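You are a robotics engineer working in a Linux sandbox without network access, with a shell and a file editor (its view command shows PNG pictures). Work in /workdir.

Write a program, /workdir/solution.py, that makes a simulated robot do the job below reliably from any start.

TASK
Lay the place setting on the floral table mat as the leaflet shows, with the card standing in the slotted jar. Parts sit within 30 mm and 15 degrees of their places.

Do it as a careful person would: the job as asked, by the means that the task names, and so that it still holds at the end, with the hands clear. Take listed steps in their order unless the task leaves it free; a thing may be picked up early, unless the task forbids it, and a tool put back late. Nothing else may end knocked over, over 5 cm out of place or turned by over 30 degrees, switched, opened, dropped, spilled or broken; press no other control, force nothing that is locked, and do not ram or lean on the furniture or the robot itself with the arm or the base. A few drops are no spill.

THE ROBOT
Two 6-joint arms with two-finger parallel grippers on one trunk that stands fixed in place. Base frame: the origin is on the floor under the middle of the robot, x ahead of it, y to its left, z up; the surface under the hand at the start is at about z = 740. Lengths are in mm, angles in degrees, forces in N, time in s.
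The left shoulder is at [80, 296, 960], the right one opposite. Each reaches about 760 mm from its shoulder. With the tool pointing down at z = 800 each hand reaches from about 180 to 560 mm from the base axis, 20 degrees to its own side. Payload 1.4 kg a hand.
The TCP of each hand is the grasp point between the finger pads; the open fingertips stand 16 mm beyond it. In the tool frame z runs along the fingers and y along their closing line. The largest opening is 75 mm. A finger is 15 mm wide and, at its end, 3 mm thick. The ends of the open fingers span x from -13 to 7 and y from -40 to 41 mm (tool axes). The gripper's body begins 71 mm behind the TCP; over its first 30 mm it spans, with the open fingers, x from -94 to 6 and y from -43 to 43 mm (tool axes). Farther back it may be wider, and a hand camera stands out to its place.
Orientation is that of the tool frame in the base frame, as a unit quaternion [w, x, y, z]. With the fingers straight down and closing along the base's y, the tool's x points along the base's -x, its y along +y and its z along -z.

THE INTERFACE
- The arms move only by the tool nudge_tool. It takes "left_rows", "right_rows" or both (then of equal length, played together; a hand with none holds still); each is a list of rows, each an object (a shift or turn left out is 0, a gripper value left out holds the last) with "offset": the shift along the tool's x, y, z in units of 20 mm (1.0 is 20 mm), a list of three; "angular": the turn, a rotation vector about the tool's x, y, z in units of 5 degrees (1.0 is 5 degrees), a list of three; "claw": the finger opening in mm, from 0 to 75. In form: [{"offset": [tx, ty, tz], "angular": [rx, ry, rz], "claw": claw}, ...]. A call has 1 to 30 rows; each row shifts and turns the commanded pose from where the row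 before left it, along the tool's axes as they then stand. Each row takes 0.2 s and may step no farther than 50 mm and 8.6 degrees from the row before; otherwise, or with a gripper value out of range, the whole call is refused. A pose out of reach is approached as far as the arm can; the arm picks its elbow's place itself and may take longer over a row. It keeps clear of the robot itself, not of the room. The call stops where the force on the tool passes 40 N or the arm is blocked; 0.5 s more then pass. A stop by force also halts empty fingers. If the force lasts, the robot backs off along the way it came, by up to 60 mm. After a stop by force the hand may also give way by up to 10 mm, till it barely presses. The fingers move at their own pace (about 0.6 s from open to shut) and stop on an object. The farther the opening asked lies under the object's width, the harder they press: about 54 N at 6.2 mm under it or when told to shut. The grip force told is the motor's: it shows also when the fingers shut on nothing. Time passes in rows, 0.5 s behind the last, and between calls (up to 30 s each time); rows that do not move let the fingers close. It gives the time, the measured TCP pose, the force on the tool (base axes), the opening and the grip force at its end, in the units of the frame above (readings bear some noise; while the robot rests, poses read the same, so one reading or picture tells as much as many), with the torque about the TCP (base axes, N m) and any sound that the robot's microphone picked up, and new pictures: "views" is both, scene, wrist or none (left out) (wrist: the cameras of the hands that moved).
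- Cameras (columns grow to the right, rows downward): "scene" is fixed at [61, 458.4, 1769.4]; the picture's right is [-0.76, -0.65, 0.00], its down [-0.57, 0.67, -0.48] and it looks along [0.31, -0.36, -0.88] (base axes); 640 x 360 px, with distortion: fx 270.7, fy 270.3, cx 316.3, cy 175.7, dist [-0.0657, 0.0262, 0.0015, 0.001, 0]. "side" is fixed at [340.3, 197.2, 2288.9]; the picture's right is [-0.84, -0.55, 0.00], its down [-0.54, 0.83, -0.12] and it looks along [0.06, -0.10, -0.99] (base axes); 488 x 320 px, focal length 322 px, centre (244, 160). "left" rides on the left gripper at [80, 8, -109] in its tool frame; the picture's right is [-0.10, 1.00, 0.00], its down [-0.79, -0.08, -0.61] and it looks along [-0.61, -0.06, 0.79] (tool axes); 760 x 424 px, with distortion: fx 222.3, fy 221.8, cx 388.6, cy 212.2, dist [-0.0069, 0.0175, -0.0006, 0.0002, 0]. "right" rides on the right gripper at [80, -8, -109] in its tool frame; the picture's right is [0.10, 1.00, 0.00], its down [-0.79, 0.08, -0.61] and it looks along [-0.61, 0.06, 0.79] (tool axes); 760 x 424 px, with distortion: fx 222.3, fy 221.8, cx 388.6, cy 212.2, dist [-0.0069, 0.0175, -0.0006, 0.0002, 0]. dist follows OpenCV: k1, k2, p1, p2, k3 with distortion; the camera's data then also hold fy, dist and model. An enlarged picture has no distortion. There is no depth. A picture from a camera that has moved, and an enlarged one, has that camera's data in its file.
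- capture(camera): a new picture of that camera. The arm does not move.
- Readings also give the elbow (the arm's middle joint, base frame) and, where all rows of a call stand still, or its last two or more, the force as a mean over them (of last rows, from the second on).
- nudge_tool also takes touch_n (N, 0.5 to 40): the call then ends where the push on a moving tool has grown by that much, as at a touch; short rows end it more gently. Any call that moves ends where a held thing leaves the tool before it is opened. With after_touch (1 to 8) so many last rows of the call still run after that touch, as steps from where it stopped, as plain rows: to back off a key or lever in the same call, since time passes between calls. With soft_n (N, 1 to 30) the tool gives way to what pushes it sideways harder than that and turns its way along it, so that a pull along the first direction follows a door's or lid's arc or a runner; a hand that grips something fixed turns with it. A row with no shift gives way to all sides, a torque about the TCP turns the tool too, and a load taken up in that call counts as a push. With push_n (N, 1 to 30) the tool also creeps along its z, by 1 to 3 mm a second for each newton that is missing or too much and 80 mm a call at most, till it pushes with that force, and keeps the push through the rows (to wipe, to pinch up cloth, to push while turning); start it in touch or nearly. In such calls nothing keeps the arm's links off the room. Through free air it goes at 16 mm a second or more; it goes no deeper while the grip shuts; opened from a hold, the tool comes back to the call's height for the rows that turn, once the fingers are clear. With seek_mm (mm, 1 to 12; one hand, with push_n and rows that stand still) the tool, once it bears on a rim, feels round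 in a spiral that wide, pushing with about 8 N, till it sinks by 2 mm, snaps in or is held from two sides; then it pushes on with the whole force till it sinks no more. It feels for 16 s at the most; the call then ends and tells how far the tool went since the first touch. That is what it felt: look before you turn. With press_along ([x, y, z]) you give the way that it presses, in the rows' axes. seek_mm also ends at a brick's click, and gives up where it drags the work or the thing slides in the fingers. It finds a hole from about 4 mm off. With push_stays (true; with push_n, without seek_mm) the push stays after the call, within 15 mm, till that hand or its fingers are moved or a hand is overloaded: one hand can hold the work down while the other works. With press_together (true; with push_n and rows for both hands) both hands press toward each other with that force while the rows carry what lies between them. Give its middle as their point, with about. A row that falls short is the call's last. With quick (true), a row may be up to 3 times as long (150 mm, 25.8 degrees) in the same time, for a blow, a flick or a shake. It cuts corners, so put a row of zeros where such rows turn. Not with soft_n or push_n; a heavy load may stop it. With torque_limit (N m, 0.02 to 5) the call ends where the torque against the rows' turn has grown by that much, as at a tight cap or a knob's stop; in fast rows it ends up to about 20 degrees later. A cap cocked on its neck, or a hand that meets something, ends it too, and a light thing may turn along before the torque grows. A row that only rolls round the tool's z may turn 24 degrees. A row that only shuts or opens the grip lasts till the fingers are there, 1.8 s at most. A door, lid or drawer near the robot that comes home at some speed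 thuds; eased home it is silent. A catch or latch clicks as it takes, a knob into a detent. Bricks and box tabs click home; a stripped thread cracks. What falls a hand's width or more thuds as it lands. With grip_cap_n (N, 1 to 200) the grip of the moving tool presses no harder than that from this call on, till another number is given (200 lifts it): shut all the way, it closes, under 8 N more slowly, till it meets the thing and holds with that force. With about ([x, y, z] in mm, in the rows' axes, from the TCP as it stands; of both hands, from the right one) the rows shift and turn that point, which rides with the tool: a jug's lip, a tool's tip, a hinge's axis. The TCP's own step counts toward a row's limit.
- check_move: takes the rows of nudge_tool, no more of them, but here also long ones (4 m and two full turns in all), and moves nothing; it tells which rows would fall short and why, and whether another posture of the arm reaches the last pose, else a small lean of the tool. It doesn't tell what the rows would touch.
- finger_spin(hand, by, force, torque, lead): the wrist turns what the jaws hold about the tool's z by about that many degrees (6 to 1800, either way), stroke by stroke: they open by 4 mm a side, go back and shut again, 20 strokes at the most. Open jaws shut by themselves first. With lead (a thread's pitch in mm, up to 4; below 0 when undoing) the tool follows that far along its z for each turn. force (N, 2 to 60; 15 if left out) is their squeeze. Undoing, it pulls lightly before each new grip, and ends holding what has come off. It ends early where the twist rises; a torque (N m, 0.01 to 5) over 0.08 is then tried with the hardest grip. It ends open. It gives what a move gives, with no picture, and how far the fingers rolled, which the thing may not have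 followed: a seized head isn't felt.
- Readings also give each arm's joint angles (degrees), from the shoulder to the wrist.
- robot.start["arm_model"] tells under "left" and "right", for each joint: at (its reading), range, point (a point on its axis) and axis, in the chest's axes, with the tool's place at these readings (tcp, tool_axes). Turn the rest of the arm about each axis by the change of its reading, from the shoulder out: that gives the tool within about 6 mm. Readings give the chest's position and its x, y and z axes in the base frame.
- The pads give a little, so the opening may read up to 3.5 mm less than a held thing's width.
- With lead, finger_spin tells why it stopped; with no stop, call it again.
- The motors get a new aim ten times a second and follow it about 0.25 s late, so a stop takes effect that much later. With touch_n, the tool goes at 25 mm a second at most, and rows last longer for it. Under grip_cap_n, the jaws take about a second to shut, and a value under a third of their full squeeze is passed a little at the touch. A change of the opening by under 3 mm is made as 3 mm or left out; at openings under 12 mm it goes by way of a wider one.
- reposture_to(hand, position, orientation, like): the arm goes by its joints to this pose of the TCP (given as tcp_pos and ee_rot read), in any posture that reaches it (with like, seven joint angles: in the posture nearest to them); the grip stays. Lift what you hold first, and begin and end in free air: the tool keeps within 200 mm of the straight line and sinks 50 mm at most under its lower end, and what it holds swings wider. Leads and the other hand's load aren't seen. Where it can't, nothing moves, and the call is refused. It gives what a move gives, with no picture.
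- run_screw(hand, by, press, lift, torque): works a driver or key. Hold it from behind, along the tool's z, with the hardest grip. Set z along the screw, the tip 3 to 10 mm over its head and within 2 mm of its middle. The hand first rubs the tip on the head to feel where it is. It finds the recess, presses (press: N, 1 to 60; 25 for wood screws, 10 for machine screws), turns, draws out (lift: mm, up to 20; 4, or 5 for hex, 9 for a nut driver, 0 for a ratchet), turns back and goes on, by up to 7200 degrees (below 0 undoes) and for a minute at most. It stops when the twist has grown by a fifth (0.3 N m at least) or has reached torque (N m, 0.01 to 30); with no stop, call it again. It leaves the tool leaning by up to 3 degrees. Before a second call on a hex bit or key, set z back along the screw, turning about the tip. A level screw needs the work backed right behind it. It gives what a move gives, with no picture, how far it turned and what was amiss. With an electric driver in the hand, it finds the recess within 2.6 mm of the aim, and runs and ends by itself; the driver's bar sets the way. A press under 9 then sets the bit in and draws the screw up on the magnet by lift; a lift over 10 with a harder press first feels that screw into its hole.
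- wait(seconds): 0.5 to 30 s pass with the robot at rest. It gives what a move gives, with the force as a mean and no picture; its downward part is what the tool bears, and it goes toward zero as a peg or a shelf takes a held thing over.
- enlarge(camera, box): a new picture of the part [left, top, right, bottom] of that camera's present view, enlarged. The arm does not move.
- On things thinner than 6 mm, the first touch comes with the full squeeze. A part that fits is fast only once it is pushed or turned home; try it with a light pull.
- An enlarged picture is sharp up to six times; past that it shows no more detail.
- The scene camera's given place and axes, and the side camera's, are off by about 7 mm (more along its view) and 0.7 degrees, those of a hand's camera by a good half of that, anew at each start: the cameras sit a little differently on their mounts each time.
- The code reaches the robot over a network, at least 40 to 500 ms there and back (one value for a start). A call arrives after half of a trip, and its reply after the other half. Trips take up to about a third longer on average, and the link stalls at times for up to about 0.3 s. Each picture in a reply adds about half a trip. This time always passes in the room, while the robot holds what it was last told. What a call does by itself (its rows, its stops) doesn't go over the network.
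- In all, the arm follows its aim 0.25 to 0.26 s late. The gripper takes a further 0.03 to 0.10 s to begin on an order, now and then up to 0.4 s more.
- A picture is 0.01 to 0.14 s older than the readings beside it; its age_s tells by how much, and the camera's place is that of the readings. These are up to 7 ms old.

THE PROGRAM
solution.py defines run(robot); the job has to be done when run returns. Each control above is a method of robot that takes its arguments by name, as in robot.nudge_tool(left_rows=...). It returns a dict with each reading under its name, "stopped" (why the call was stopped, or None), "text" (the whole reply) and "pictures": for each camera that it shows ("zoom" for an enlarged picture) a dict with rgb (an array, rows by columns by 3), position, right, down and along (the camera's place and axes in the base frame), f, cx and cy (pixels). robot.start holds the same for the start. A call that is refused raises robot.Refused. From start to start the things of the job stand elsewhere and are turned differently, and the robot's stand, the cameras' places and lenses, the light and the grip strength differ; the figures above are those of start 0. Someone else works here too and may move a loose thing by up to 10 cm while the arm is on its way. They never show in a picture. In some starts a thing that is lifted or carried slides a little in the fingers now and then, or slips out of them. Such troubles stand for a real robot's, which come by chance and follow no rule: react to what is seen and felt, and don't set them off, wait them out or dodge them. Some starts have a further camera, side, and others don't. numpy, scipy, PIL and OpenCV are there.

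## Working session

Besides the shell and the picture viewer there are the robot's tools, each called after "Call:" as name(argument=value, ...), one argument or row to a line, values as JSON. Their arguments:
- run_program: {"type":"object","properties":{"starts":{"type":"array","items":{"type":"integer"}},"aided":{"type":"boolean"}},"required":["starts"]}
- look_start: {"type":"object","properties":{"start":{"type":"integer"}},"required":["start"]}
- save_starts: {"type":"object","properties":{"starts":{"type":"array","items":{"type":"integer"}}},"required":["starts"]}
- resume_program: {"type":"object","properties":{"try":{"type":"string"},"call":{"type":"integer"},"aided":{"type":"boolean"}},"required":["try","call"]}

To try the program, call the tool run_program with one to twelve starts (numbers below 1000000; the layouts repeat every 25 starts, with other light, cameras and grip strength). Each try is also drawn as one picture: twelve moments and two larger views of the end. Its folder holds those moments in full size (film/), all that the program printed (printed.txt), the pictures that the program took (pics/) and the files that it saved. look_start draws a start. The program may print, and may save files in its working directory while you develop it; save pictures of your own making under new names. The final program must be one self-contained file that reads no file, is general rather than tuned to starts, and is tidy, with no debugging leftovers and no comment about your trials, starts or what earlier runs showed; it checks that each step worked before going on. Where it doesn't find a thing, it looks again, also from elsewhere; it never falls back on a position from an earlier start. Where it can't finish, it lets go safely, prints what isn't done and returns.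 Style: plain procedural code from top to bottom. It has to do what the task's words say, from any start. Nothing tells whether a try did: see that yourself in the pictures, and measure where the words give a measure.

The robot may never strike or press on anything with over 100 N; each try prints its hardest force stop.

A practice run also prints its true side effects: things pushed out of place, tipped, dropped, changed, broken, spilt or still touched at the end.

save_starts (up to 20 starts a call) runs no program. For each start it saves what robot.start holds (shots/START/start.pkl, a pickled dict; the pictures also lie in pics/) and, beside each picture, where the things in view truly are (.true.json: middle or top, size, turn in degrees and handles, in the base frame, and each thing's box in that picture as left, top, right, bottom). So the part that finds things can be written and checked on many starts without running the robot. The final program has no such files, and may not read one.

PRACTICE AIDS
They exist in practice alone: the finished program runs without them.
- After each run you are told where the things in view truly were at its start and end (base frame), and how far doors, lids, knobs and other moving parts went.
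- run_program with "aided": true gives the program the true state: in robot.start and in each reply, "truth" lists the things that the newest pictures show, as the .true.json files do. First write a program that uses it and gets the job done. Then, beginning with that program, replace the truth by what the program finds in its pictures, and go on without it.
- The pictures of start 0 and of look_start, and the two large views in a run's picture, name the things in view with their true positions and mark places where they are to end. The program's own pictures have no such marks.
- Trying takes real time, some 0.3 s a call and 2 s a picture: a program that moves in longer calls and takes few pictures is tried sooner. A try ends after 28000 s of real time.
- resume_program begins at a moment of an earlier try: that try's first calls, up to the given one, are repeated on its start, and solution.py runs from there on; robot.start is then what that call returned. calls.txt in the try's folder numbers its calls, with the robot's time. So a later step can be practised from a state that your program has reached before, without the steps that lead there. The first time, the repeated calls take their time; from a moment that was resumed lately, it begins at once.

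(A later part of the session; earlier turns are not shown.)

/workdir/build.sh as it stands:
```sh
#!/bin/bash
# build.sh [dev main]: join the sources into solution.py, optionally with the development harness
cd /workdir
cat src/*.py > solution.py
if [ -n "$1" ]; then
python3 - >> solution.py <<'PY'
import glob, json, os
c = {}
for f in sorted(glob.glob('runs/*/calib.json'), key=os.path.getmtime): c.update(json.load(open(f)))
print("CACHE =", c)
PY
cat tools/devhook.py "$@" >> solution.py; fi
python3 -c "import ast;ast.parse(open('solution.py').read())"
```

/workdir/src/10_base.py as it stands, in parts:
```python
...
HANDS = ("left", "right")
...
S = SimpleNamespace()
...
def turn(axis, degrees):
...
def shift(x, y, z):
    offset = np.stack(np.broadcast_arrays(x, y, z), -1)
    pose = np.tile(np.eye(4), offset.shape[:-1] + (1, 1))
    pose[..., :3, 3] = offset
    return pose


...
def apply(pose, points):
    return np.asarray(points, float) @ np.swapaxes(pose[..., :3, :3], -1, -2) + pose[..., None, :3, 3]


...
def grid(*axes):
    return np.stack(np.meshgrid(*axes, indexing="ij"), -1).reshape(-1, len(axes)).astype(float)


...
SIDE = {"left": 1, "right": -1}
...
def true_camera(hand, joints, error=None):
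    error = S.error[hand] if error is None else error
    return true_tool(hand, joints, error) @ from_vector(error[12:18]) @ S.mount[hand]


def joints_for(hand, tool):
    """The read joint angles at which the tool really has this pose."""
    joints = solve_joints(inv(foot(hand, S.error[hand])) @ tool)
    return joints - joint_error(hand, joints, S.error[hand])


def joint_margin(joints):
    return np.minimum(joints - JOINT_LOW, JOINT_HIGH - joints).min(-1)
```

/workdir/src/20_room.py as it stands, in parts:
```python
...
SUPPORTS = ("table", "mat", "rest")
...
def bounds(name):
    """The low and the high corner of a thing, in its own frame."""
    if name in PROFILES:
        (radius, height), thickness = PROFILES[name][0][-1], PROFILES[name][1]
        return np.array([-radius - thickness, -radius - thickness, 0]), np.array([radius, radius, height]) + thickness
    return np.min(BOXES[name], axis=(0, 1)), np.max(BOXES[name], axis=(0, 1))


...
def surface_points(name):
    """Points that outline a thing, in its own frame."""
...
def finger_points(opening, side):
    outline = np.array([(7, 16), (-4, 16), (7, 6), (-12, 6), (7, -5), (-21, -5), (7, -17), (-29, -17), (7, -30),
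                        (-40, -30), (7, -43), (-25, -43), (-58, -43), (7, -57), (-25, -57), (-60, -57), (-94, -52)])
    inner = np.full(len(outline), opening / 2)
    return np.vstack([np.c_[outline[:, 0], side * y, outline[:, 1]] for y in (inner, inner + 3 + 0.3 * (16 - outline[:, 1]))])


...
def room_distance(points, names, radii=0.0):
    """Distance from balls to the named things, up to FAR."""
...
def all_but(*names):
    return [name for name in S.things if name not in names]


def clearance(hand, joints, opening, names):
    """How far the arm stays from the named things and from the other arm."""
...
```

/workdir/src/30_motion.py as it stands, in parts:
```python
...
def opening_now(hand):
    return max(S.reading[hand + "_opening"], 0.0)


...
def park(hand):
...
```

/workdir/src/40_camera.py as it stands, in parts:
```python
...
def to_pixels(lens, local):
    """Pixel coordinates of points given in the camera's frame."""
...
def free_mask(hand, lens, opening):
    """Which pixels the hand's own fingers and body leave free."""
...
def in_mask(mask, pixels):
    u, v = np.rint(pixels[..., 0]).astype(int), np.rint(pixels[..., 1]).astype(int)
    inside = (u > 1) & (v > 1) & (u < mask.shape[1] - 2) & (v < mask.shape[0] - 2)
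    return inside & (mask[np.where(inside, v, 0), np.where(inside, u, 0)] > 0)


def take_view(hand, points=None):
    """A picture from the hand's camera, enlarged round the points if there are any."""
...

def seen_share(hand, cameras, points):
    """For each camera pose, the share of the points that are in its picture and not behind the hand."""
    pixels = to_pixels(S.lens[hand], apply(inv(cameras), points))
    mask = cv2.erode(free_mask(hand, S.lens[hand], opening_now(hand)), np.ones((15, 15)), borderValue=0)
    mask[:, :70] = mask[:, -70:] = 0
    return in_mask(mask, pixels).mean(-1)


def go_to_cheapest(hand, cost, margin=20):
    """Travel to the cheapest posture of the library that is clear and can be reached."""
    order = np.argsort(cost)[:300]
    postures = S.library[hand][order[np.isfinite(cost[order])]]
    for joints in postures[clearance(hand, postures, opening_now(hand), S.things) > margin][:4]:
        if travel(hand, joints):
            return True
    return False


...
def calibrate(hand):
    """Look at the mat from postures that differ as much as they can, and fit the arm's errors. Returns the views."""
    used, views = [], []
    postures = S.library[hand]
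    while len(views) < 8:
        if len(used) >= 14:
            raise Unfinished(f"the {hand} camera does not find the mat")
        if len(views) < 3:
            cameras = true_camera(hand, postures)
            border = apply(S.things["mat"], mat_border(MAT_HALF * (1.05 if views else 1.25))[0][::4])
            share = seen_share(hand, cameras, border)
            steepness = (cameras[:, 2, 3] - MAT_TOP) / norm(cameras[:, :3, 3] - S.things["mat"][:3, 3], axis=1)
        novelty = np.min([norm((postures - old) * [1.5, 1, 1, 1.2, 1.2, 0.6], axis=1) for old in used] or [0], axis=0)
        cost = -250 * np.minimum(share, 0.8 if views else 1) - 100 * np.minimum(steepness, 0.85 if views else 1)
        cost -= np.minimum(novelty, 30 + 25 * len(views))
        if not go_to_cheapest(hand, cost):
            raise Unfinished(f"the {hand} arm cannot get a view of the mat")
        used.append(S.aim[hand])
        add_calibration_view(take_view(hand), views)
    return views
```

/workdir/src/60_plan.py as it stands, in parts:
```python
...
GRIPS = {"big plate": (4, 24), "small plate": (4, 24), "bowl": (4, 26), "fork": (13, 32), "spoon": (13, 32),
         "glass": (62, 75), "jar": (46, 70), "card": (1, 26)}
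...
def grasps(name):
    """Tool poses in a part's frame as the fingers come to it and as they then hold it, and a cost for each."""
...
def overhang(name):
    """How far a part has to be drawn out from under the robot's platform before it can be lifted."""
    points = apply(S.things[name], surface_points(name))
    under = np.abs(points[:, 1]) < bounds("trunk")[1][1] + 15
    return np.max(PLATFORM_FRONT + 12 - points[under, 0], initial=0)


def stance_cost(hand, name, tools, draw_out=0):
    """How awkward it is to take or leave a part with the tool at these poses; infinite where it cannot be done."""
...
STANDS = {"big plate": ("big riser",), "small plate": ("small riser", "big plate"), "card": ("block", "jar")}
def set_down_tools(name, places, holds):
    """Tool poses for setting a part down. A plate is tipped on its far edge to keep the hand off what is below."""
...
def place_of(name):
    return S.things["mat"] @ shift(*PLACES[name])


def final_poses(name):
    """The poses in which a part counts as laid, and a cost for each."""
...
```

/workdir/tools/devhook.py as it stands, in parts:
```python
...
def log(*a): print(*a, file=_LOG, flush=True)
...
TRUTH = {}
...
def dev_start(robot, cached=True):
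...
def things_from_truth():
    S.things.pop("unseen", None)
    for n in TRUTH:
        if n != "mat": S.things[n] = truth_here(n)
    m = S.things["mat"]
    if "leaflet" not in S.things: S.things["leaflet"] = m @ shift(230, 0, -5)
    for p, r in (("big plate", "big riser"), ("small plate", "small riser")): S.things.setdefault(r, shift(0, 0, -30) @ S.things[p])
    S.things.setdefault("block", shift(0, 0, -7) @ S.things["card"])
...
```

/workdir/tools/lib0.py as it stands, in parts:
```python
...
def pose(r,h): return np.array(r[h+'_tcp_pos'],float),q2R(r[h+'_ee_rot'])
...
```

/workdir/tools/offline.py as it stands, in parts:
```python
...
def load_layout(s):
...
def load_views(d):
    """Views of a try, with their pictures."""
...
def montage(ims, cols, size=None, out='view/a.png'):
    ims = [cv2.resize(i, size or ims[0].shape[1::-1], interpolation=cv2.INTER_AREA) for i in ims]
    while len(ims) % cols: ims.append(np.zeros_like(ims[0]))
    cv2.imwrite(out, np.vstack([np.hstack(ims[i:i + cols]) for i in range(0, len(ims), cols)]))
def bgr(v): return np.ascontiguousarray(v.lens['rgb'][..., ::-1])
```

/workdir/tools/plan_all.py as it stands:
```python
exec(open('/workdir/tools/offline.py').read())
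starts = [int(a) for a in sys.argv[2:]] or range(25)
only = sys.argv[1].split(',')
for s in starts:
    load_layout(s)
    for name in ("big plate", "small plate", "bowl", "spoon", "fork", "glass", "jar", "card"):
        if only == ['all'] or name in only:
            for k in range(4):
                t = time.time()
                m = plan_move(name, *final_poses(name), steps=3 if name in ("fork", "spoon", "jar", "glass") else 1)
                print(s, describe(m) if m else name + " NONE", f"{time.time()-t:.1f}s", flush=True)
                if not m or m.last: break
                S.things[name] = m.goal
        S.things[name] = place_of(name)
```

```bash
cd /workdir && ls -lt runs | head -8; for d in runs/013_start17 runs/015_start5; do echo == $d; ls $d; head -c 1500 $d/log.txt; done; cat tools/main_q.py tools/main_fric.py
```

```text
total 64
drwxr-xr-x 4 agent agent 4096 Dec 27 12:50 015_start5
drwxr-xr-x 4 agent agent 4096 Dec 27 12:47 014_start5
drwxr-xr-x 4 agent agent 4096 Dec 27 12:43 013_start17
drwxr-xr-x 4 agent agent 4096 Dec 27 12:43 013_start5
drwxr-xr-x 4 agent agent 4096 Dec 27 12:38 012_start5
drwxr-xr-x 4 agent agent 4096 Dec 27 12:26 011_start5
drwxr-xr-x 4 agent agent 4096 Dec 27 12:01 010_start5
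== runs/013_start17
calls.txt
film
film.png
fric.pkl
log.txt
pics
printed.txt
solution.py
views.pkl
#1 t2 l n5 [ 258.1  393.9 1008.3] miss [-0.7  0.8 -2. ] q [ 25. -12. 108.  72.   0.  -0.] F [-0.7, 0.1, -0.4] op 74.9 0.1   
#2 t4 r n6 [ 258.5 -391.5 1011.2] miss [-0.4  1.6  0.9] q [-25. -12. 108.  72.   0.   0.] F [-1.2, 0.8, -0.7] op 74.9 0.0   
#3 t11 l n28 [ 267.5 -331.3  927.2] miss [ 1.  -0.8  1.3] q [-61.  58.  64.  -9.  33. -74.] F [-2.5, 5.0, 0.3] op 74.9 0.0   
#4 t12 l n4 [ 260.  -356.6  966.7] miss [ 11.1  10.7 -61.7] q [-64.  56.  64. -14.  25. -82.] F [2.6, -0.1, -4.4] op 74.5 0.0   
#5 t14 l n4 [ 267.6 -333.9  934.6] miss [ 1.2 -3.4  8.6] q [-61.  58.  64. -10.  33. -74.] F [-2.5, 3.1, 1.1] op 74.9 0.1   
#6 t15 l n4 [ 260.  -357.9  974.9] miss [ 11.1   9.3 -53.5] q [-64.  56.  63. -14.  26. -82.] F [-0.2, 7.2, -4.5] op 74.5 0.1   
#7 t16 l n1 [ 258.7 -357.5  975.8] miss [  6.9   6.4 -39. ] q [-64.  56.  63. -15.  26. -81.] F [1.2, -2.1, -3.1] op 74.9 0.1   
#8 t17 l n1 [ 260.8 -356.4  975.2] miss [  6.3   3.7 -26.1] q [-63.  56.  63. -14.  27. -80.] F [3.6, -4.5, -2.9] op 74.9 0.0   
#9 t18 l n1 [ 258.2 -355.1  974.6] miss [  1.2   0.8 -13.6] q [-63.  56.  63. -15.  28. -79.] F [0.5, -2.4, 0.1] op 74.9 0.0   
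#10 t20 l n1 [ 259.6 -351.8  969.7] miss [ 0.3 -0.4 -5.5] q [-63.  56.  63. -14.  29. -78.] F [-1.3, 1.1, -0.5] op 74.9 0.0   
#11 t20 l n1 [ 262.1 -347.4  965.1] miss [ 0.8 -0.8  2.6] q [-62.  57.  63. -13.  30. -77.] F [0.3, 0.3, 1.3] op 74.9 0.1   
#12 t22 l n1 [ 264.1 -341.5  953.1] miss [0.8 0.1 3.1] q [-62.  57.  64. -12.  31. -76.] F [-3.5, 5.6, == runs/015_start5
calls.txt
film
film.png
log.txt
pics
printed.txt
solution.py
views.pkl
#1 t2 l n5 [ 260.6  392.8 1009.9] miss [ 1.7 -0.3 -0.5] q [ 25. -12. 108.  72.  -0.  -0.] F [2.0, 0.4, 1.6] op 74.9 0.1   
#2 t4 r n6 [ 258.9 -392.7 1011.6] miss [0.1 0.4 1.2] q [-25. -12. 108.  72.   0.  -0.] F [-1.1, 0.1, -0.3] op 74.9 0.2   
gauge [-4.8 -1.8  0.   0.   0.  -0.2]
#3 t9 l n19 [399.5 386.9 844.2] miss [-0.6  0.6  1.8] q [ -7.  29. 116.  40. -36. 102.] F [-0.4, 0.3, -0.2] op 74.9 0.0   
#4 capture {'camera': 'left'}
#5 t12 l n10 [261.9 470.7 875.3] miss [2.3 0.5 0. ] q [ 33.   3. 126.  49.   4.  88.] F [0.4, 0.7, 0.6] op 74.9 0.0   
#6 capture {'camera': 'left'}
#7 t15 l n7 [296.2 480.8 971.2] miss [ 0.5  0.1 -0. ] q [ 13.  18. 102.  73. -37.  51.] F [0.0, 0.7, -0.1] op 74.9 0.1   
#8 capture {'camera': 'left'}
#9 t18 l n12 [ 255.1  390.2 1009.6] miss [1.  0.2 1. ] q [ 25. -12. 108.  72.  -0.   0.] F [0.9, 0.5, 0.3] op 74.9 0.0   
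#10 t22 r n14 [ 425.1 -344.6  874.3] miss [-1.8  0.   1.1] q [-24.  33.  94.  62. -23.  91.] F [-2.0, 0.0, -0.4] op 74.9 0.1   
#11 capture {'camera': 'right'}
#12 t28 r n25 [ 290.2 -561.7  835.5] miss [-0.1  1.  -0.8] q [ -41.   17.  120.   33.    2. -101.] F [0.7, -0.9, 0.1] op 74.9 0.1   
#13 capture {'camera': 'right'}
#14 t30 r n7 [ 322.9 -395.2  971.3] miss [ 0.4  1.2 -2.7] q [ -3.  -1. 112.  64.  14. -73.] F [-0.4, -0.4, -0.3] op 74.9 0.1   
#15 capture {'camera': 'right'}
@guarded
def run(robot):
    dev_start(robot); things_from_truth()
    for hand in HANDS:
        s = SIDE[hand]
        pts = np.array([(160, s * 450, 800), (160, s * 450, 860), (160, s * 250, 800)], float)
        cams = true_camera(hand, S.library[hand])
        share = seen_share(hand, cams, pts)
        for want in ((400, s * 300, 900), (350, s * 560, 900), (300, s * 450, 1100)):
            go_to_cheapest(hand, np.where(share == 1, norm(cams[:, :3, 3] - want, axis=1), np.inf))
            take_view(hand)
@guarded
def run(robot):
    wake(Spy(robot)); S.things.pop("unseen"); rec = []
    def go(hand, q, tag):
        prev = S.aim[hand]
        follow(hand, joint_line(S.aim[hand], q)); r = read_joints(hand)
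        rec.append(dict(hand=hand, tag=tag, prev=prev, cmd=S.command[hand], read=r, F=S.reading[hand + "_force"], ja=S.reading[hand + "_joint angles"]))
    for hand in HANDS:
        m = np.array([SIDE[hand], 1, 1, 1, SIDE[hand], SIDE[hand]])
        for q in ([-61, 58, 65, -10, 33, -74], [5, 50, 55, 50, 5, 90], [-15, 15, 115, 40, 0, 0]):
            q = np.array(q, float) * m
            go(hand, q, "arrive")
            for d in (-4, 0, -4, -3.5, -3, -2.5, -2, -1.5, -1, -0.5, 0, -0.5, -1, -1.5, -2, -2.5):
                go(hand, q + d * np.array([1, 1, 1, 2, 2, 2]), d)
        go(hand, parked(hand), "park")
    hand = "left"
    r = S.robot.reposture_to(hand=hand, position=S.reading["left_tcp_pos"], orientation=S.reading["left_ee_rot"]); log(S.reading["clock"], r["text"])
    pickle.dump(rec, open("fric.pkl", "wb"))
```

View /workdir/start0/pics/000_side.png

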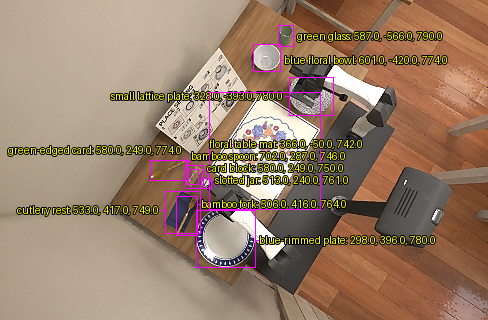

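```bash
cd /workdir && ls shots/0 shots/0/pics && python3 - <<'E'
import cv2,numpy as np
ims=[cv2.imread(f'shots/{s}/pics/000_left.png') for s in (1,6,10,15,20,23)]
cv2.imwrite('view/a.png',np.vstack([np.hstack(ims[i:i+2]) for i in range(0,6,2)]))
E
```

```text
shots/0:
pics
start.pkl

shots/0/pics:
000_left.json
000_left.png
000_left.true.json
000_right.json
000_right.png
000_right.true.json
000_scene.json
000_scene.png
000_scene.true.json
000_side.json
000_side.png
000_side.true.json
```

View /workdir/view/a.png

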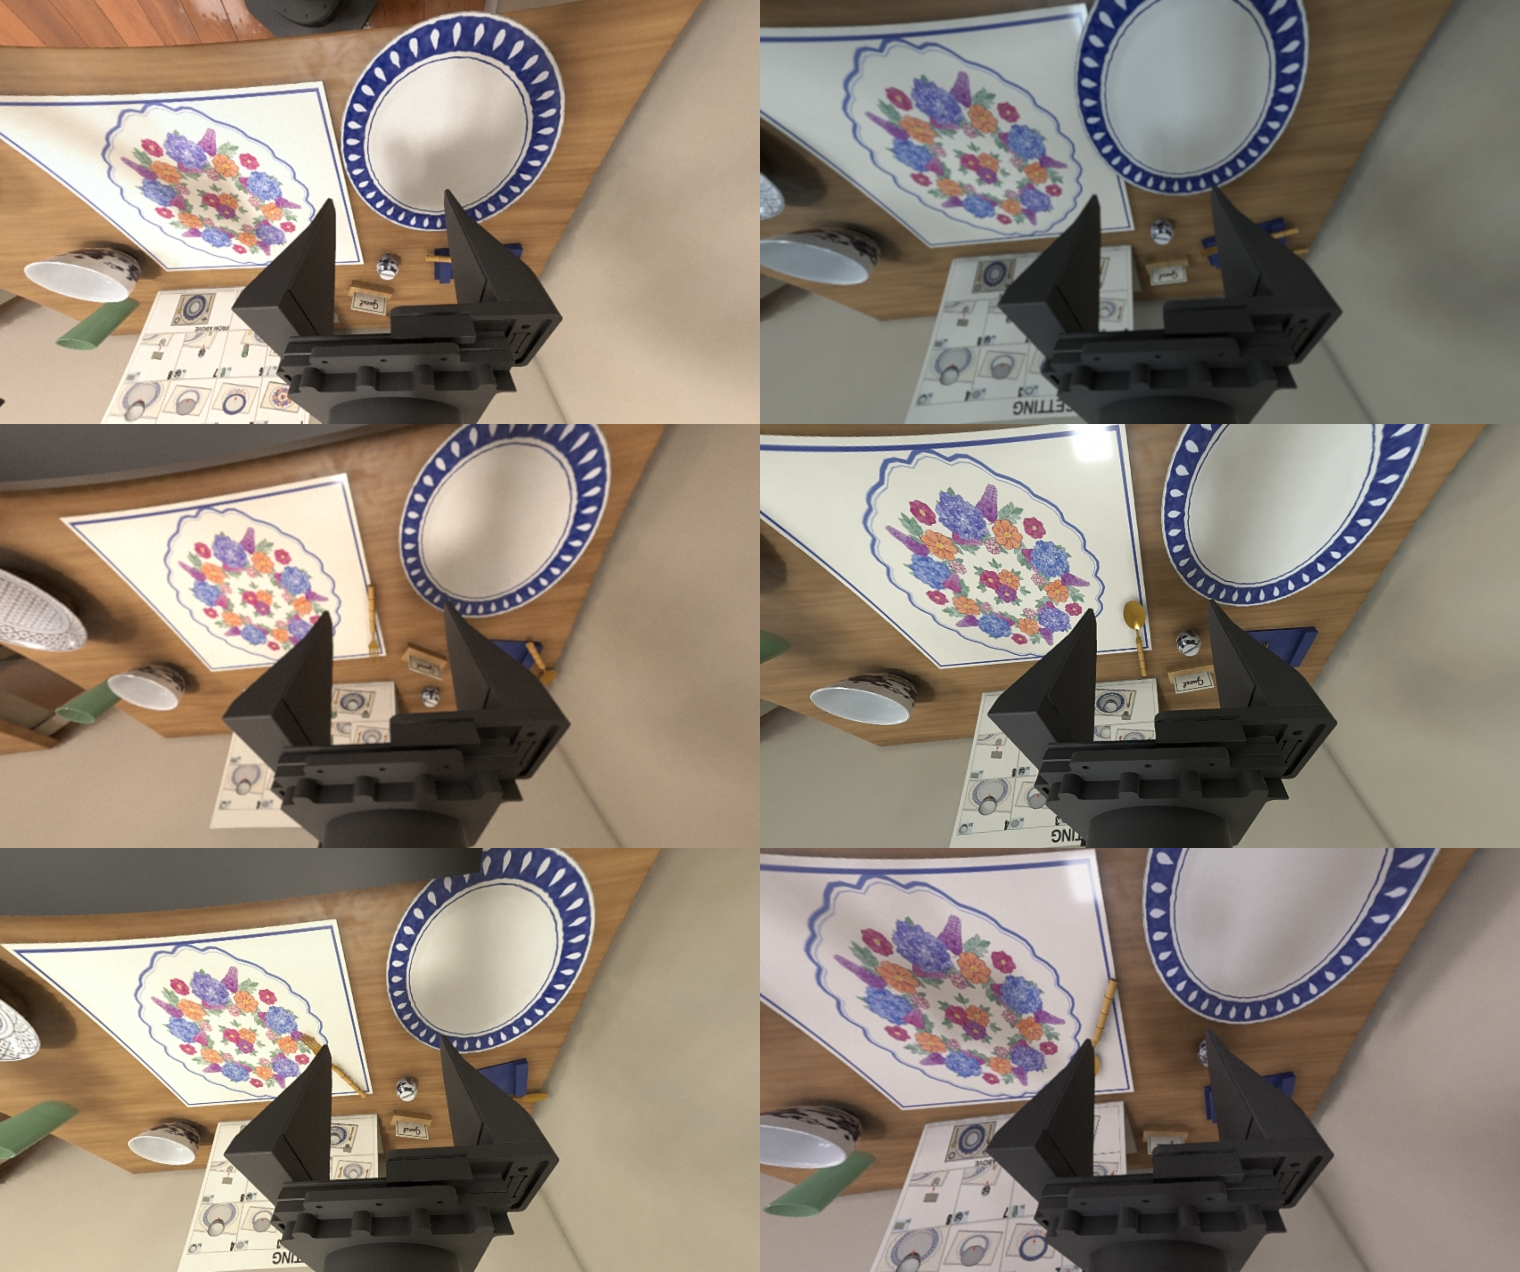

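```bash
cd /workdir && cat > /tmp/d1.py <<'E'
exec(open('/workdir/tools/offline.py').read())
for s in (0,9,5):
    load_layout(s); name="big plate"
    o=grasps(name); takes=S.things[name]@o.come
    print("start",s, overhang(name))
    for hand in HANDS:
        tc=stance_cost(hand,name,takes,overhang(name))+o.cost
        us=np.flatnonzero(np.isfinite(tc))
        az=np.degrees(np.arctan2(takes[us,1,3]-S.things[name][1,3],takes[us,0,3]-S.things[name][0,3]))
        tilt=np.round(o.cost[us]*3)
        print(hand,len(us),[(int(a),int(t),int(c), int(takes[u,2,1]>0)) for a,t,c,u in sorted(zip(az,tilt,tc[us],us),key=lambda r:r[2])[:10]])
        for off in ((0,0),(0,12),(12,0),(9,9),(-9,9),(0,50),(0,90)):
            goals,gc=final_poses(name); goals=shift(*off,0)@goals
            lv=set_down_tools(name,goals,o.hold[us])
            c=stance_cost(hand,name,lv)+tc[us]
            print("   ",off,np.isfinite(c).sum(), c.min(initial=np.inf).round(0))
E
python3 /tmp/d1.py
```

```text
start 0 13.859982195723234
left 5 [(-77, 30, 10, 1), (-87, 10, 11, 1), (-66, 40, 14, 1), (-77, 20, 16, 1), (-66, 30, 22, 1)]
    (0, 0) 0 inf
    (0, 12) 0 inf
    (12, 0) 0 inf
    (9, 9) 0 inf
    (-9, 9) 0 inf
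    (0, 50) 0 inf
    (0, 90) 0 inf
right 41 [(-87, 0, 0, 0), (-87, 0, 0, 1), (-77, 0, 0, 1), (-97, 10, 3, 1), (-87, 10, 3, 1), (-87, 10, 3, 1), (-77, 10, 3, 1), (-66, 10, 3, 1), (-87, 10, 6, 0), (-97, 20, 6, 0)]
    (0, 0) 4 17.0
    (0, 12) 22 12.0
    (12, 0) 10 17.0
    (9, 9) 20 14.0
    (-9, 9) 20 12.0
    (0, 50) 62 0.0
    (0, 90) 62 0.0
start 9 4.999400641659463
left 4 [(-77, 30, 17, 1), (-66, 40, 23, 1), (-77, 40, 23, 1), (-87, 20, 28, 1)]
    (0, 0) 0 inf
    (0, 12) 0 inf
    (12, 0) 0 inf
    (9, 9) 0 inf
    (-9, 9) 0 inf
    (0, 50) 0 inf
    (0, 90) 0 inf
right 47 [(-87, 0, 0, 1), (-77, 0, 0, 1), (-87, 0, 0, 0), (-97, 10, 3, 1), (-87, 10, 3, 1), (-87, 10, 3, 1), (-77, 10, 3, 1), (-77, 10, 3, 1), (-66, 10, 3, 1), (-97, 10, 6, 0)]
    (0, 0) 0 inf
    (0, 12) 11 20.0
    (12, 0) 3 17.0
    (9, 9) 7 16.0
    (-9, 9) 0 inf
    (0, 50) 80 2.0
    (0, 90) 84 0.0
start 5 0.0
left 4 [(-86, 30, 15, 1), (-76, 40, 15, 1), (-86, 20, 18, 1), (-96, 10, 21, 1)]
    (0, 0) 0 inf
    (0, 12) 0 inf
    (12, 0) 0 inf
    (9, 9) 0 inf
    (-9, 9) 0 inf
    (0, 50) 0 inf
    (0, 90) 0 inf
right 49 [(-96, 0, 0, 1), (-86, 0, 0, 1), (-76, 0, 0, 1), (-96, 10, 3, 0), (-96, 10, 3, 1), (-86, 10, 3, 1), (-86, 10, 3, 1), (-76, 10, 3, 1), (-66, 10, 3, 1), (-86, 0, 3, 0)]
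    (0, 0) 19 9.0
    (0, 12) 27 4.0
    (12, 0) 30 15.0
    (9, 9) 26 13.0
    (-9, 9) 27 10.0
    (0, 50) 51 3.0
    (0, 90) 104 0.0
```

```bash
cd /workdir && timeout 500 python3 tools/plan_all.py spoon,fork,jar 8 12 24 1 22 18 2>&1 | cut -c1-170
```

```text
8 spoon       l c  37 via [446. 450.  90.] q[ 12  72  48  33 -31 -44]->[  7  42 104  28 -40 -81] mis0 at[-29.   0.  17.] 18.4s
8 spoon       l c  12 last q[ 26  38 109  18  -4 -65]->[-58  64  56  44  -1 -59] mis0 at[ 3.  3. 19.] 2.8s
8 fork        l c  25 via [446. 400. -90.] q[ 25  68  45  61  -8 -51]->[ 16  43  99  36 -10 -74] mis0 at[ 7. -0. 17.] 12.4s
8 fork        l c   6 last q[  8  42 102  37   0  98]->[-21  32 119  30   0 -21] mis0 at[ 5.  0. 16.] 1.8s
8 jar         l c   1 last q[-8 56 73 52  0 88]->[-23  52  78  50   0  77] mis0 at[ 0.  0. 25.] 0.4s
12 spoon       l c  35 via [396. 450.  90.] q[ 18  67  53  42 -14 -35]->[ 18  34 115  25 -19 -71] mis0 at[-24.   0.  18.] 16.9s
12 spoon       l c  13 last q[ 29  31 121  12  -3 -61]->[-58  64  56  44  -1 -59] mis0 at[ 3.  3. 19.] 2.4s
12 fork        l c   4 last q[ -9  67  53  61   0 -10]->[-21  32 119  30   0 -21] mis0 at[ 5.  0. 16.] 1.7s
12 jar         l c   1 last q[-5 46 93 42  0 87]->[-23  49  84  47   0  97] mis0 at[ 0.  0. 25.] 0.4s
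24 spoon       l c  46 via [646. 400.  30.] q[ 8 70 55 14  2  2]->[  6  57  79   7 -16 -19] mis0 at[-29.   0.  17.] 23.0s
24 spoon       l c  43 via [646. 400.  30.] q[  8  72  45  35 -11 -19]->[  8  72  45  35 -11 -19] mis0 at[-2.  0. 18.] 29.5s
24 spoon       l c  43 via [646. 400.  30.] q[  8  72  45  35 -11 -19]->[  8  72  45  35 -11 -19] mis0 at[-2.  0. 18.] 33.3s
24 spoon       l c  43 via [646. 400.  30.] q[  8  72  45  35 -11 -19]->[  8  72  45  35 -11 -19] mis0 at[-2.  0. 18.] 36.1s
24 fork        l c   4 last q[-21  68  49  63   0 -18]->[-27  39 107  35   1 -27] mis0 at[-20.   0.  16.] 3.0s
24 jar         l c   2 last q[ -4  49  87  45   0 -88]->[-16  65  54  62   0 -96] mis0 at[ 0.  0. 25.] 0.5s
1 spoon       l c  22 last q[ 10  44  98  12  -4 -73]->[-60  64  59  30   4 -63] mis0 at[-53.   6.  20.] 2.0s
1 fork NONE 42.3s
1 jar         l c   4 last q[-7 60 64 36  1  3]->[-22  57  69  37 -10 -30] mis0 at[ 0.  0. 25.] 0.4s
22 spoon       l c  41 via [346. 250.   0.] q[ 3 66 51 64  0 97]->[ -9  34 117  30   0  -9] mis0 at[ 5.  0. 16.] 14.1s
22 spoon       r c  20 last q[60 72 44 37 -4 63]->[ -1  27 131  12 -24   3] mis0 at[-23.  -6.  20.] 1.5s
22 fork NONE 38.1s
22 jar         l c   2 last q[  0  69  50  61  10 -96]->[-13  65  56  59  10 -93] mis0 at[ 0.  0. 25.] 0.3s
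18 spoon       l c  39 via [296. 200. 150.] q[ 14  62  59  47   3 -74]->[-17  30 126  28  12  13] mis0 at[ 5. -2. 18.] 8.4s
18 spoon       r c  14 last q[ 67  65  56  46  -9 -83]->[ 12  22 135  16  14  10] mis0 at[ 3.  3. 19.] 1.9s
18 fork        l c   6 last q[ 4 57 70 54  0 97]->[-36  39 105  36   1 -36] mis0 at[ 5.  0. 16.] 1.3s
18 jar NONE 60.1s
```

```bash
cd /workdir && cat > /tmp/d2.py <<'E'
exec(open('/workdir/tools/offline.py').read())
rng=np.random.default_rng(0)
for s,name in ((1,'fork'),(22,'fork'),(24,'spoon'),(18,'jar')):
    load_layout(s)
    for n in ("big plate","small plate","bowl"): S.things[n]=place_of(n)
    if name=='jar':
        for n in ("fork","spoon","glass"): S.things[n]=place_of(n)
    N=200000
    if name=='jar':
        az=rng.uniform(0,360,N); x=np.zeros(N); lean=rng.uniform(-30,30,N); tilt=rng.uniform(-85,85,N); tw=np.zeros(N); z=rng.uniform(22,36,N)
        T=turn(2,az)@shift(x,0,z)@turn(0,lean)@turn(1,180+tilt)
    else:
        az=rng.choice([0,180],N); x=rng.uniform(-92,25,N); lean=rng.uniform(-35,35,N); tilt=rng.uniform(-65,65,N); tw=rng.uniform(-50,50,N); z=x*0
        point=shift(x,0,6.5)@turn(2,az); fingers=turn(0,lean)@turn(1,180+tilt)
        tips = np.vstack([finger_points(13, side)[[0, 1, 17, 18]] for side in (-1, 1)])
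        lowest = apply(point @ fingers, tips)[..., 2].min(-1)
        T=point@turn(2,tw)@fingers@shift(0,0,(0.5-lowest)/fingers[:,2,2])
    W=S.things[name]@T; hand='left'
    q=joints_for(hand,W); m=joint_margin(q); ok=np.flatnonzero(m>0)
    print(s,name,'reachable',len(ok))
    ok=ok[clearance(hand,q[ok],GRIPS[name][0],['table','mat'])>-2.5]; print(' table ok',len(ok))
    for n in all_but(name,'table','mat'):
        c=clearance(hand,q[ok],GRIPS[name][1],[n]); 
        if (c<1).any(): print('   ',n,(c>1).sum())
    c=clearance(hand,q[ok],GRIPS[name][1],all_but(name,'table','mat'))
    print(' free',(c>1).sum())
    sc=np.minimum(c,8)+np.minimum(m[ok],6)-np.abs(tw[ok])/6-np.abs(lean[ok])/6
    for i in np.argsort(-sc)[:6]:
        j=ok[i]; print('     az',az[j].round(),'x',x[j].round(),'z',z[j].round(),'lean',lean[j].round(),'tilt',tilt[j].round(),'tw',tw[j].round(),'clear',c[i].round(1),'q',q[j].round())
E
python3 /tmp/d2.py
```

```text
1 fork reachable 5170
 table ok 1991
    jar 1826
    card 106
    block 84
    leaflet 23
 free 0
     az 0 x -14.0 z -0.0 lean -27.0 tilt -51.0 tw -24.0 clear -2.4 q [ -6.  84.  36.   4.   4. -31.]
     az 0 x -12.0 z -0.0 lean -33.0 tilt -51.0 tw -26.0 clear -1.4 q [ -4.  84.  38.  -0.  10. -34.]
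     az 0 x -26.0 z -0.0 lean -32.0 tilt -53.0 tw -36.0 clear -0.9 q [ -3.  83.  41.  -1.  18. -26.]
     az 0 x -15.0 z -0.0 lean -35.0 tilt -48.0 tw -21.0 clear -3.2 q [ -5.  84.  36.   3.   9. -37.]
     az 0 x -16.0 z -0.0 lean -25.0 tilt -54.0 tw -34.0 clear -2.6 q [ -5.  85.  35.   3.  11. -23.]
     az 0 x -14.0 z -0.0 lean -33.0 tilt -52.0 tw -29.0 clear -2.3 q [ -4.  84.  37.   1.  13. -32.]
22 fork reachable 9093
 table ok 4404
    spoon 2916
    jar 3411
    card 209
    rest 3370
    block 813
    leaflet 4259
 free 49
     az 0 x -38.0 z -0.0 lean -13.0 tilt -52.0 tw 6.0 clear -0.1 q [ -4.  78.  45.   8. -23. -35.]
     az 0 x -33.0 z -0.0 lean 8.0 tilt -52.0 tw -14.0 clear 0.7 q [ -4.  84.  33.  14. -20.  -6.]
     az 0 x -34.0 z -0.0 lean -18.0 tilt -47.0 tw 9.0 clear 1.2 q [ -2.  80.  38.  14. -17. -40.]
     az 0 x -38.0 z -0.0 lean -1.0 tilt -50.0 tw -12.0 clear -1.2 q [ -2.  81.  36.  14. -14. -13.]
     az 0 x -28.0 z -0.0 lean -9.0 tilt -50.0 tw -10.0 clear -0.3 q [ -0.  82.  34.  14.  -9. -19.]
     az 0 x -41.0 z -0.0 lean -12.0 tilt -48.0 tw 7.0 clear -0.1 q [ -3.  82.  33.  20. -22. -35.]
24 spoon reachable 24536
 table ok 15681
    jar 15680
    card 15679
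 free 15678
     az 0 x -82.0 z -0.0 lean -0.0 tilt -32.0 tw 0.0 clear 40.0 q [ 8. 60. 70. 16.  1.  2.]
     az 0 x -62.0 z -0.0 lean -0.0 tilt -46.0 tw 1.0 clear 40.0 q [  8.  57.  85. -10.   2.   2.]
     az 0 x -64.0 z -0.0 lean 0.0 tilt -27.0 tw -1.0 clear 40.0 q [ 8. 70. 49. 32.  1.  3.]
     az 0 x -29.0 z -0.0 lean -0.0 tilt -47.0 tw -0.0 clear 40.0 q [ 8. 63. 74. -6.  3.  2.]
     az 0 x 8.0 z 0.0 lean 0.0 tilt -43.0 tw 1.0 clear 40.0 q [ 7. 76. 44. 14.  1.  1.]
     az 0 x -68.0 z -0.0 lean -1.0 tilt -27.0 tw 0.0 clear 40.0 q [ 8. 69. 52. 31.  2.  2.]
18 jar reachable 10648
 table ok 2626
    block 2506
    rest 1298
 free 1244
     az 148.0 x 0.0 z 35.0 lean 0.0 tilt -49.0 tw 0.0 clear 8.8 q [ 3. 80. 33. 17.  5.  5.]
     az 165.0 x 0.0 z 36.0 lean -2.0 tilt -50.0 tw 0.0 clear 8.8 q [ 1. 80. 34. 17. -8. -9.]
     az 184.0 x 0.0 z 35.0 lean 2.0 tilt -59.0 tw 0.0 clear 8.0 q [ -4.  81.  37.  10. -32. -19.]
     az 152.0 x 0.0 z 35.0 lean 0.0 tilt -50.0 tw 0.0 clear 7.6 q [ 3. 79. 36. 15.  2.  2.]
     az 185.0 x 0.0 z 34.0 lean -4.0 tilt -56.0 tw 0.0 clear 9.2 q [ -3.  80.  38.  11. -27. -24.]
     az 185.0 x 0.0 z 30.0 lean -4.0 tilt -56.0 tw 0.0 clear 8.7 q [ -3.  80.  38.  10. -26. -25.]
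```

```bash
cd /workdir && python3 - <<'E'
import re
p='src/40_camera.py'; s=open(p).read()
old=s[s.index("def seen_share"):s.index("def go_to_cheapest")]
new='''def in_sight(hand, cameras, points):
    """For each camera pose, which of the points are in its picture and not behind the hand."""
    pixels = to_pixels(S.lens[hand], apply(inv(cameras), points))
    mask = cv2.erode(free_mask(hand, S.lens[hand], opening_now(hand)), np.ones((15, 15)), borderValue=0)
    mask[:, :70] = mask[:, -70:] = 0
    return in_mask(mask, pixels)


'''
s=s.replace(old,new).replace("share = seen_share(hand, cameras, border)","share = in_sight(hand, cameras, border).mean(-1)")
open(p,'w').write(s)
E
cat > src/45_look.py <<'E'
# ---------------------------------------------------------------- looking

def sight(hand, cameras, points):
    """How well each camera pose shows each point: from 0 where it does not to 1 from steep above and close by."""
    rays = cameras[:, None, :3, 3] - points
    distance = norm(rays, axis=-1)
    steepness = np.clip(rays[..., 2] / distance / 0.85, 0, 1)
    return in_sight(hand, cameras, points) * steepness ** 2 * np.minimum(300 / distance, 1) * np.minimum(distance / 190, 1)


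def hidden(eyes, points, names):
    """Which points the named things hide from each eye."""
    rays = eyes[..., None, :] - points
    rays /= norm(rays, axis=-1, keepdims=True)
    steps = np.r_[6:70:7, 70:330:20]
    return room_distance(points[:, None] + rays[..., None, :] * steps[:, None], names).min(-1) < 2


def sweep(hand, points, count):
    """Wide views that between them show the points well."""
    postures = S.library[hand][::3]
    quality = sight(hand, true_camera(hand, postures), points)
    need, views = np.ones(len(points)), []
    for _ in range(count):
        cost = np.full(len(S.library[hand]), np.inf)
        cost[::3] = -quality ** 2 @ need * np.random.uniform(0.95, 1, len(postures))
        for view in views:
            cost[::3] *= np.minimum(norm(true_camera(hand, postures)[:, :3, 3] - view.pose[:3, 3], axis=1) / 120, 1)
        if go_to_cheapest(hand, cost):
            views.append(take_view(hand))
            need *= 1 - 0.8 * sight(hand, views[-1].pose[None], points)[0] ** 2
    return views


def outline(name, pose, margin):
    """The corners of the box round a thing, widened by the margin."""
    low, high = bounds(name)
    return apply(pose, grid(*zip(low - (margin, margin, 0), high + (margin, margin, 0))))


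def look_at(hand, name, earlier):
    """An enlarged view of a thing, from another side than the earlier views; None if the arm finds no place for it."""
    postures = S.library[hand]
    cameras = true_camera(hand, postures)
    points = apply(S.things[name], surface_points(name))
    points = points[::1 + len(points) // 16]
    centre = points.mean(0)
    cost = 150 * (1 - sight(hand, cameras, points).mean(-1)) + norm(postures - S.aim[hand], axis=1) / 15
    rays = cameras[:, :3, 3] - centre
    for view in earlier:
        old = view.pose[:3, 3] - centre
        cost += 2 * np.maximum(32 - np.degrees(np.arccos(np.clip(rays @ old / norm(rays, axis=1) / norm(old), -1, 1))), 0)
    best = np.argsort(cost)[:300]
    blocked = hidden(cameras[best, :3, 3], points, all_but(name, *SUPPORTS, *STANDS.get(name, ()))).mean(-1)
    cost[best] += 100 * blocked - 100
    return take_view(hand, outline(name, S.things[name], 25)) if go_to_cheapest(hand, cost) else None


def table_points(hand):
    """Points over the half of the table that is on this hand's side."""
    return apply(S.things["table"], grid(np.arange(-170, 451, 77), SIDE[hand] * np.arange(100, 601, 83), [20]))


E
cat > tools/main_survey.py <<'E'
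@guarded
def run(robot):
    dev_start(robot)
    for hand in HANDS[::-1]:
        S.tag = "sweep"; sweep(hand, table_points(hand), 5)
    things_from_truth(); log("truth", sorted(TRUTH))
    for hand, names in (("left", ("big plate", "fork", "spoon", "jar", "card")), ("right", ("small plate", "bowl", "glass"))):
        for name in names:
            S.tag = name; views = []
            for k in range(2):
                v = look_at(hand, name, views)
                if v is None: log("no view", name)
                else: views.append(v)
    for h in HANDS: park(h)
    log("cpu", time.process_time())
E
./build.sh tools/main_survey.py
```

```text
(no output)
```

Call:
run_program(
  starts=[1,22],
  aided=true,
)

```text
start 1: the program ran to its end; ended at 229 s after 94 calls; force stops 0; side effects: none; picture: runs/016_start1/film.png
truly, at the start (base frame, mm): blue-rimmed plate middle [329.0, 330.0, 780.0], turned -61.0 degrees; small lattice plate middle [289.0, -454.0, 780.0], turned -111.0 degrees; blue floral bowl middle [541.0, -349.0, 774.0], turned -22.0 degrees; bamboo fork middle [784.0, 195.0, 746.0], turned -57.0 degrees; bamboo spoon middle [568.0, 407.0, 764.0], turned -8.0 degrees; green glass middle [708.0, -473.0, 790.0], turned -43.0 degrees; slotted jar middle [581.0, 233.0, 761.0], turned -110.0 degrees; green-edged card middle [687.0, 182.0, 774.0], turned -111.0 degrees; floral table mat middle [416.0, -50.0, 742.0], turned -90.0 degrees; cutlery rest middle [600.0, 418.0, 749.0], turned -88.0 degrees; plate riser middle [289.0, -454.0, 755.0], turned -111.0 degrees; card block middle [687.0, 182.0, 750.0], turned -111.0 degrees
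truly, at the end (base frame, mm): blue-rimmed plate middle [329.0, 330.0, 780.0], turned -61.0 degrees; small lattice plate middle [289.0, -454.0, 780.0], turned -111.0 degrees; blue floral bowl middle [541.0, -349.0, 774.0], turned -22.0 degrees; bamboo fork middle [784.0, 195.0, 746.0], turned -57.0 degrees; bamboo spoon middle [568.0, 407.0, 764.0], turned -8.0 degrees; green glass middle [708.0, -473.0, 790.0], turned -43.0 degrees; slotted jar middle [581.0, 233.0, 761.0], turned -110.0 degrees; green-edged card middle [687.0, 182.0, 774.0], turned -111.0 degrees; cutlery rest middle [600.0, 418.0, 749.0], turned -88.0 degrees

start 22: the program ran to its end; ended at 253 s after 96 calls; force stops 0; side effects: none; picture: runs/016_start22/film.png
truly, at the start (base frame, mm): blue-rimmed plate middle [301.0, 375.0, 780.0], turned -97.0 degrees; small lattice plate middle [291.0, -425.0, 780.0], turned -98.0 degrees; blue floral bowl middle [576.0, -366.0, 774.0], turned -178.0 degrees; bamboo fork middle [782.0, 326.0, 746.0], turned -61.0 degrees; bamboo spoon middle [569.0, 373.0, 764.0], turned 176.0 degrees; green glass middle [636.0, -517.0, 790.0], turned 128.0 degrees; slotted jar middle [578.0, 230.0, 761.0], turned -74.0 degrees; green-edged card middle [675.0, 308.0, 774.0], turned -122.0 degrees; floral table mat middle [416.0, -50.0, 742.0], turned -90.0 degrees; cutlery rest middle [542.0, 371.0, 749.0], turned -94.0 degrees; plate riser middle [291.0, -425.0, 755.0], turned -98.0 degrees; card block middle [675.0, 308.0, 750.0], turned -122.0 degrees
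truly, at the end (base frame, mm): blue-rimmed plate middle [301.0, 375.0, 780.0], turned -97.0 degrees; small lattice plate middle [291.0, -425.0, 780.0], turned -98.0 degrees; blue floral bowl middle [576.0, -366.0, 774.0], turned -178.0 degrees; bamboo fork middle [782.0, 326.0, 746.0], turned -61.0 degrees; bamboo spoon middle [569.0, 373.0, 764.0], turned 176.0 degrees; green glass middle [636.0, -517.0, 790.0], turned 128.0 degrees; slotted jar middle [578.0, 230.0, 761.0], turned -74.0 degrees; green-edged card middle [675.0, 308.0, 774.0], turned -122.0 degrees; cutlery rest middle [542.0, 371.0, 749.0], turned -94.0 degrees
```

```bash
cd /workdir; grep -v '^#' runs/016_start1/log.txt; grep -v '^#' runs/016_start22/log.txt | tail -3; cat > /tmp/m1.py <<'E'
exec(open('/workdir/tools/offline.py').read())
V,D=load_views(sys.argv[1])
sel=[v for v in V if v.tag in sys.argv[2].split(',')]
montage([bgr(v) for v in sel],int(sys.argv[3]),(int(sys.argv[4]),int(sys.argv[4])*424//760))
E
python3 /tmp/m1.py runs/016_start1 sweep 3 560
```

```text
calibration 21.151364691999998 [0.2, 0.33, 0.12, 0.13, 0.3, 0.17, 0.36, 0.32, 0.19, 0.38, 0.22, 0.17, 0.14, 0.12, 0.24, 0.2]
left [ 0.4  0.4  0.3  0.8  1.2 -0.6  5.2  0.1 -0.7  0.1 -1.4  0.1  4.9  0.5 -1.   0.5 -0.  -0.   0.   0.1  0.2  0.6]
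right [-0.3 -0.2  0.3 -2.1 -1.7 -1.8 -5.2 -0.1 -1.4 -0.1 -1.  -0.   0.1  0.1  4.  -0.3 -0.2 -0.   0.   0.   0.2  0.8]
gauge [ 1.7 -0.7  0.   0.   0.   0.2]
truth ['big plate', 'block', 'bowl', 'card', 'fork', 'glass', 'jar', 'leaflet', 'mat', 'rest', 'small plate', 'small riser', 'spoon']
cpu 40.011300554
gauge [-14.5  -0.7   0.    0.    0.    0.2]
truth ['big plate', 'big riser', 'block', 'bowl', 'card', 'fork', 'glass', 'jar', 'leaflet', 'mat', 'rest', 'small plate', 'small riser', 'spoon']
cpu 41.245718663
```

View /workdir/view/a.png

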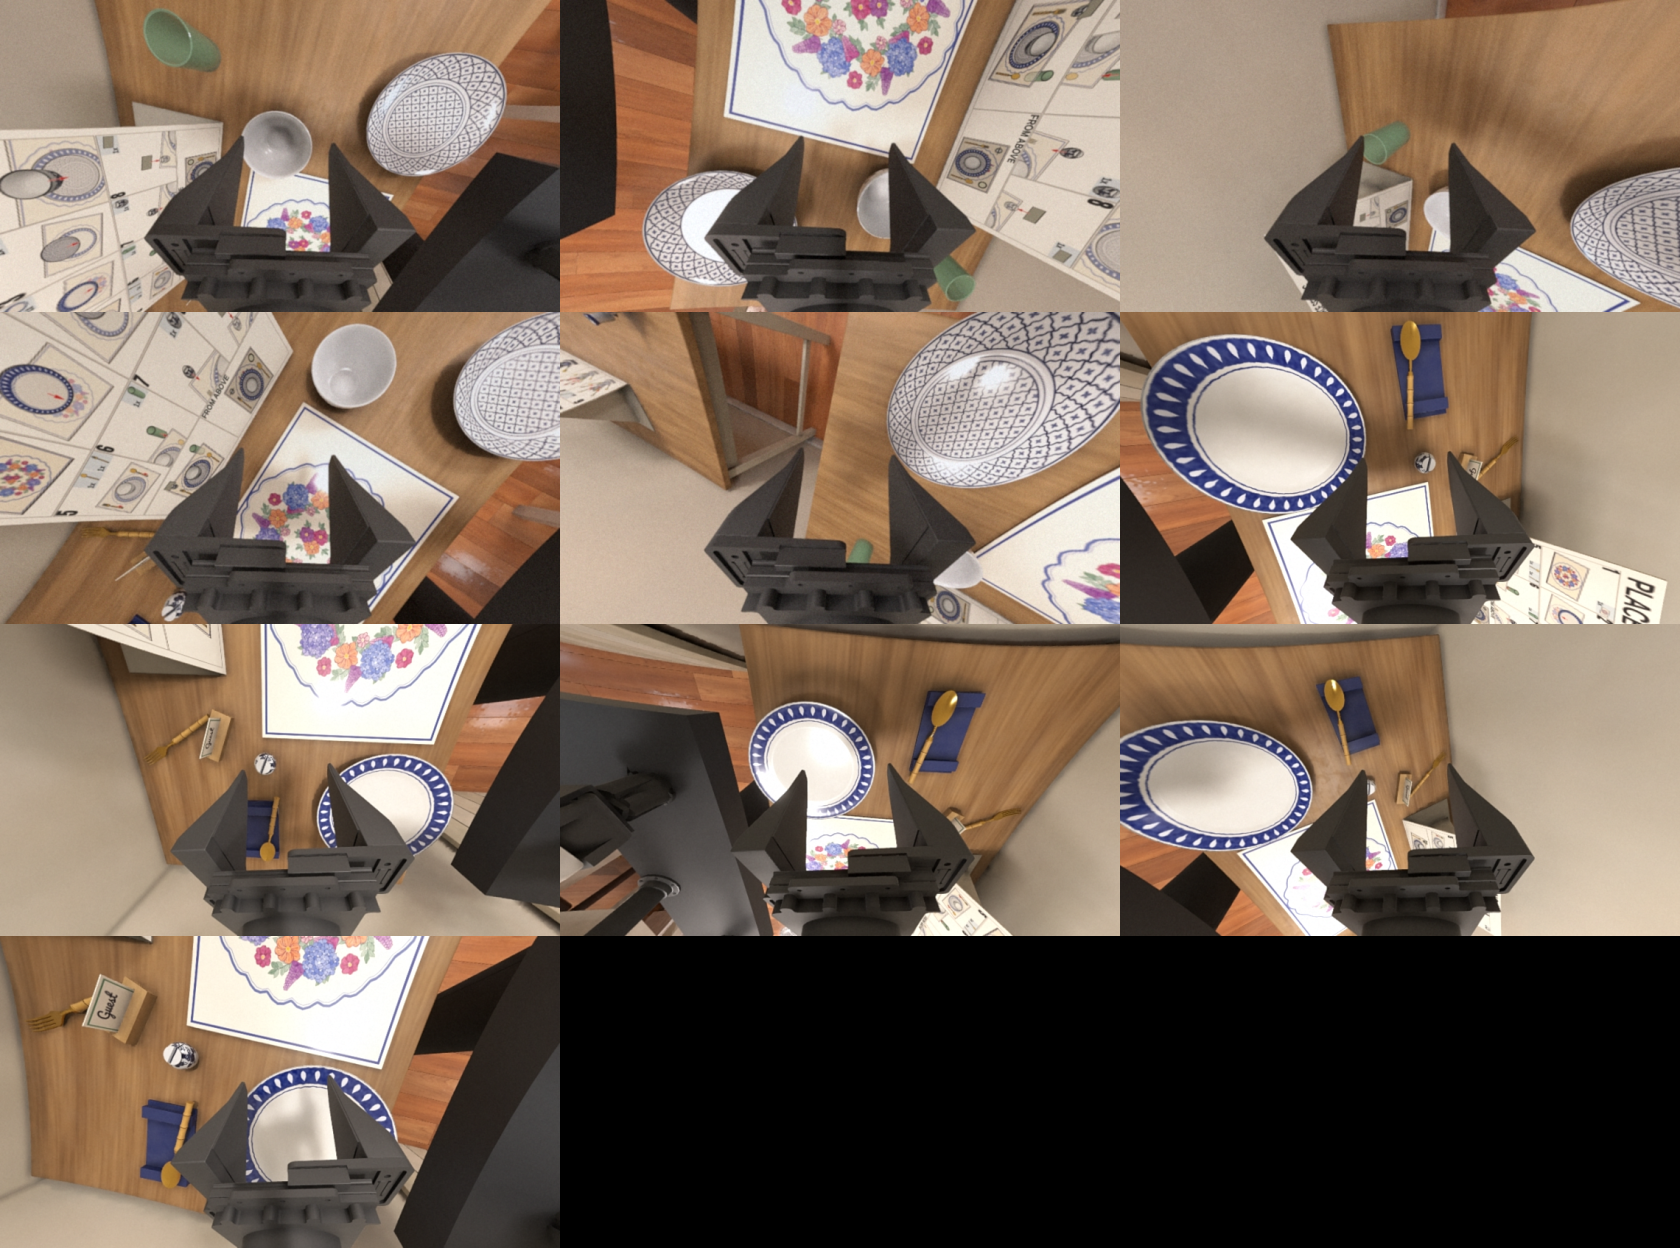

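```bash
cd /workdir && python3 /tmp/m1.py runs/016_start22 "big plate,fork,spoon,jar,card,small plate,bowl,glass" 4 440; ls -l --time-style=full-iso runs/016_start1 runs/016_start22 | grep -E "log|calib|film.png"
```

```text
-rw-r--r-- 1 agent agent    1172 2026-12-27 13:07:50.909786024 +0000 calib.json
-rw-r--r-- 1 agent agent 1426742 1970-01-01 00:00:00.000000000 +0000 film.png
-rw-r--r-- 1 agent agent    8907 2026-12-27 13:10:41.365791898 +0000 log.txt
-rw-r--r-- 1 agent agent    1156 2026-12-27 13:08:05.737219366 +0000 calib.json
-rw-r--r-- 1 agent agent 1450015 1970-01-01 00:00:00.000000000 +0000 film.png
-rw-r--r-- 1 agent agent    9172 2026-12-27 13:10:59.321792517 +0000 log.txt
```

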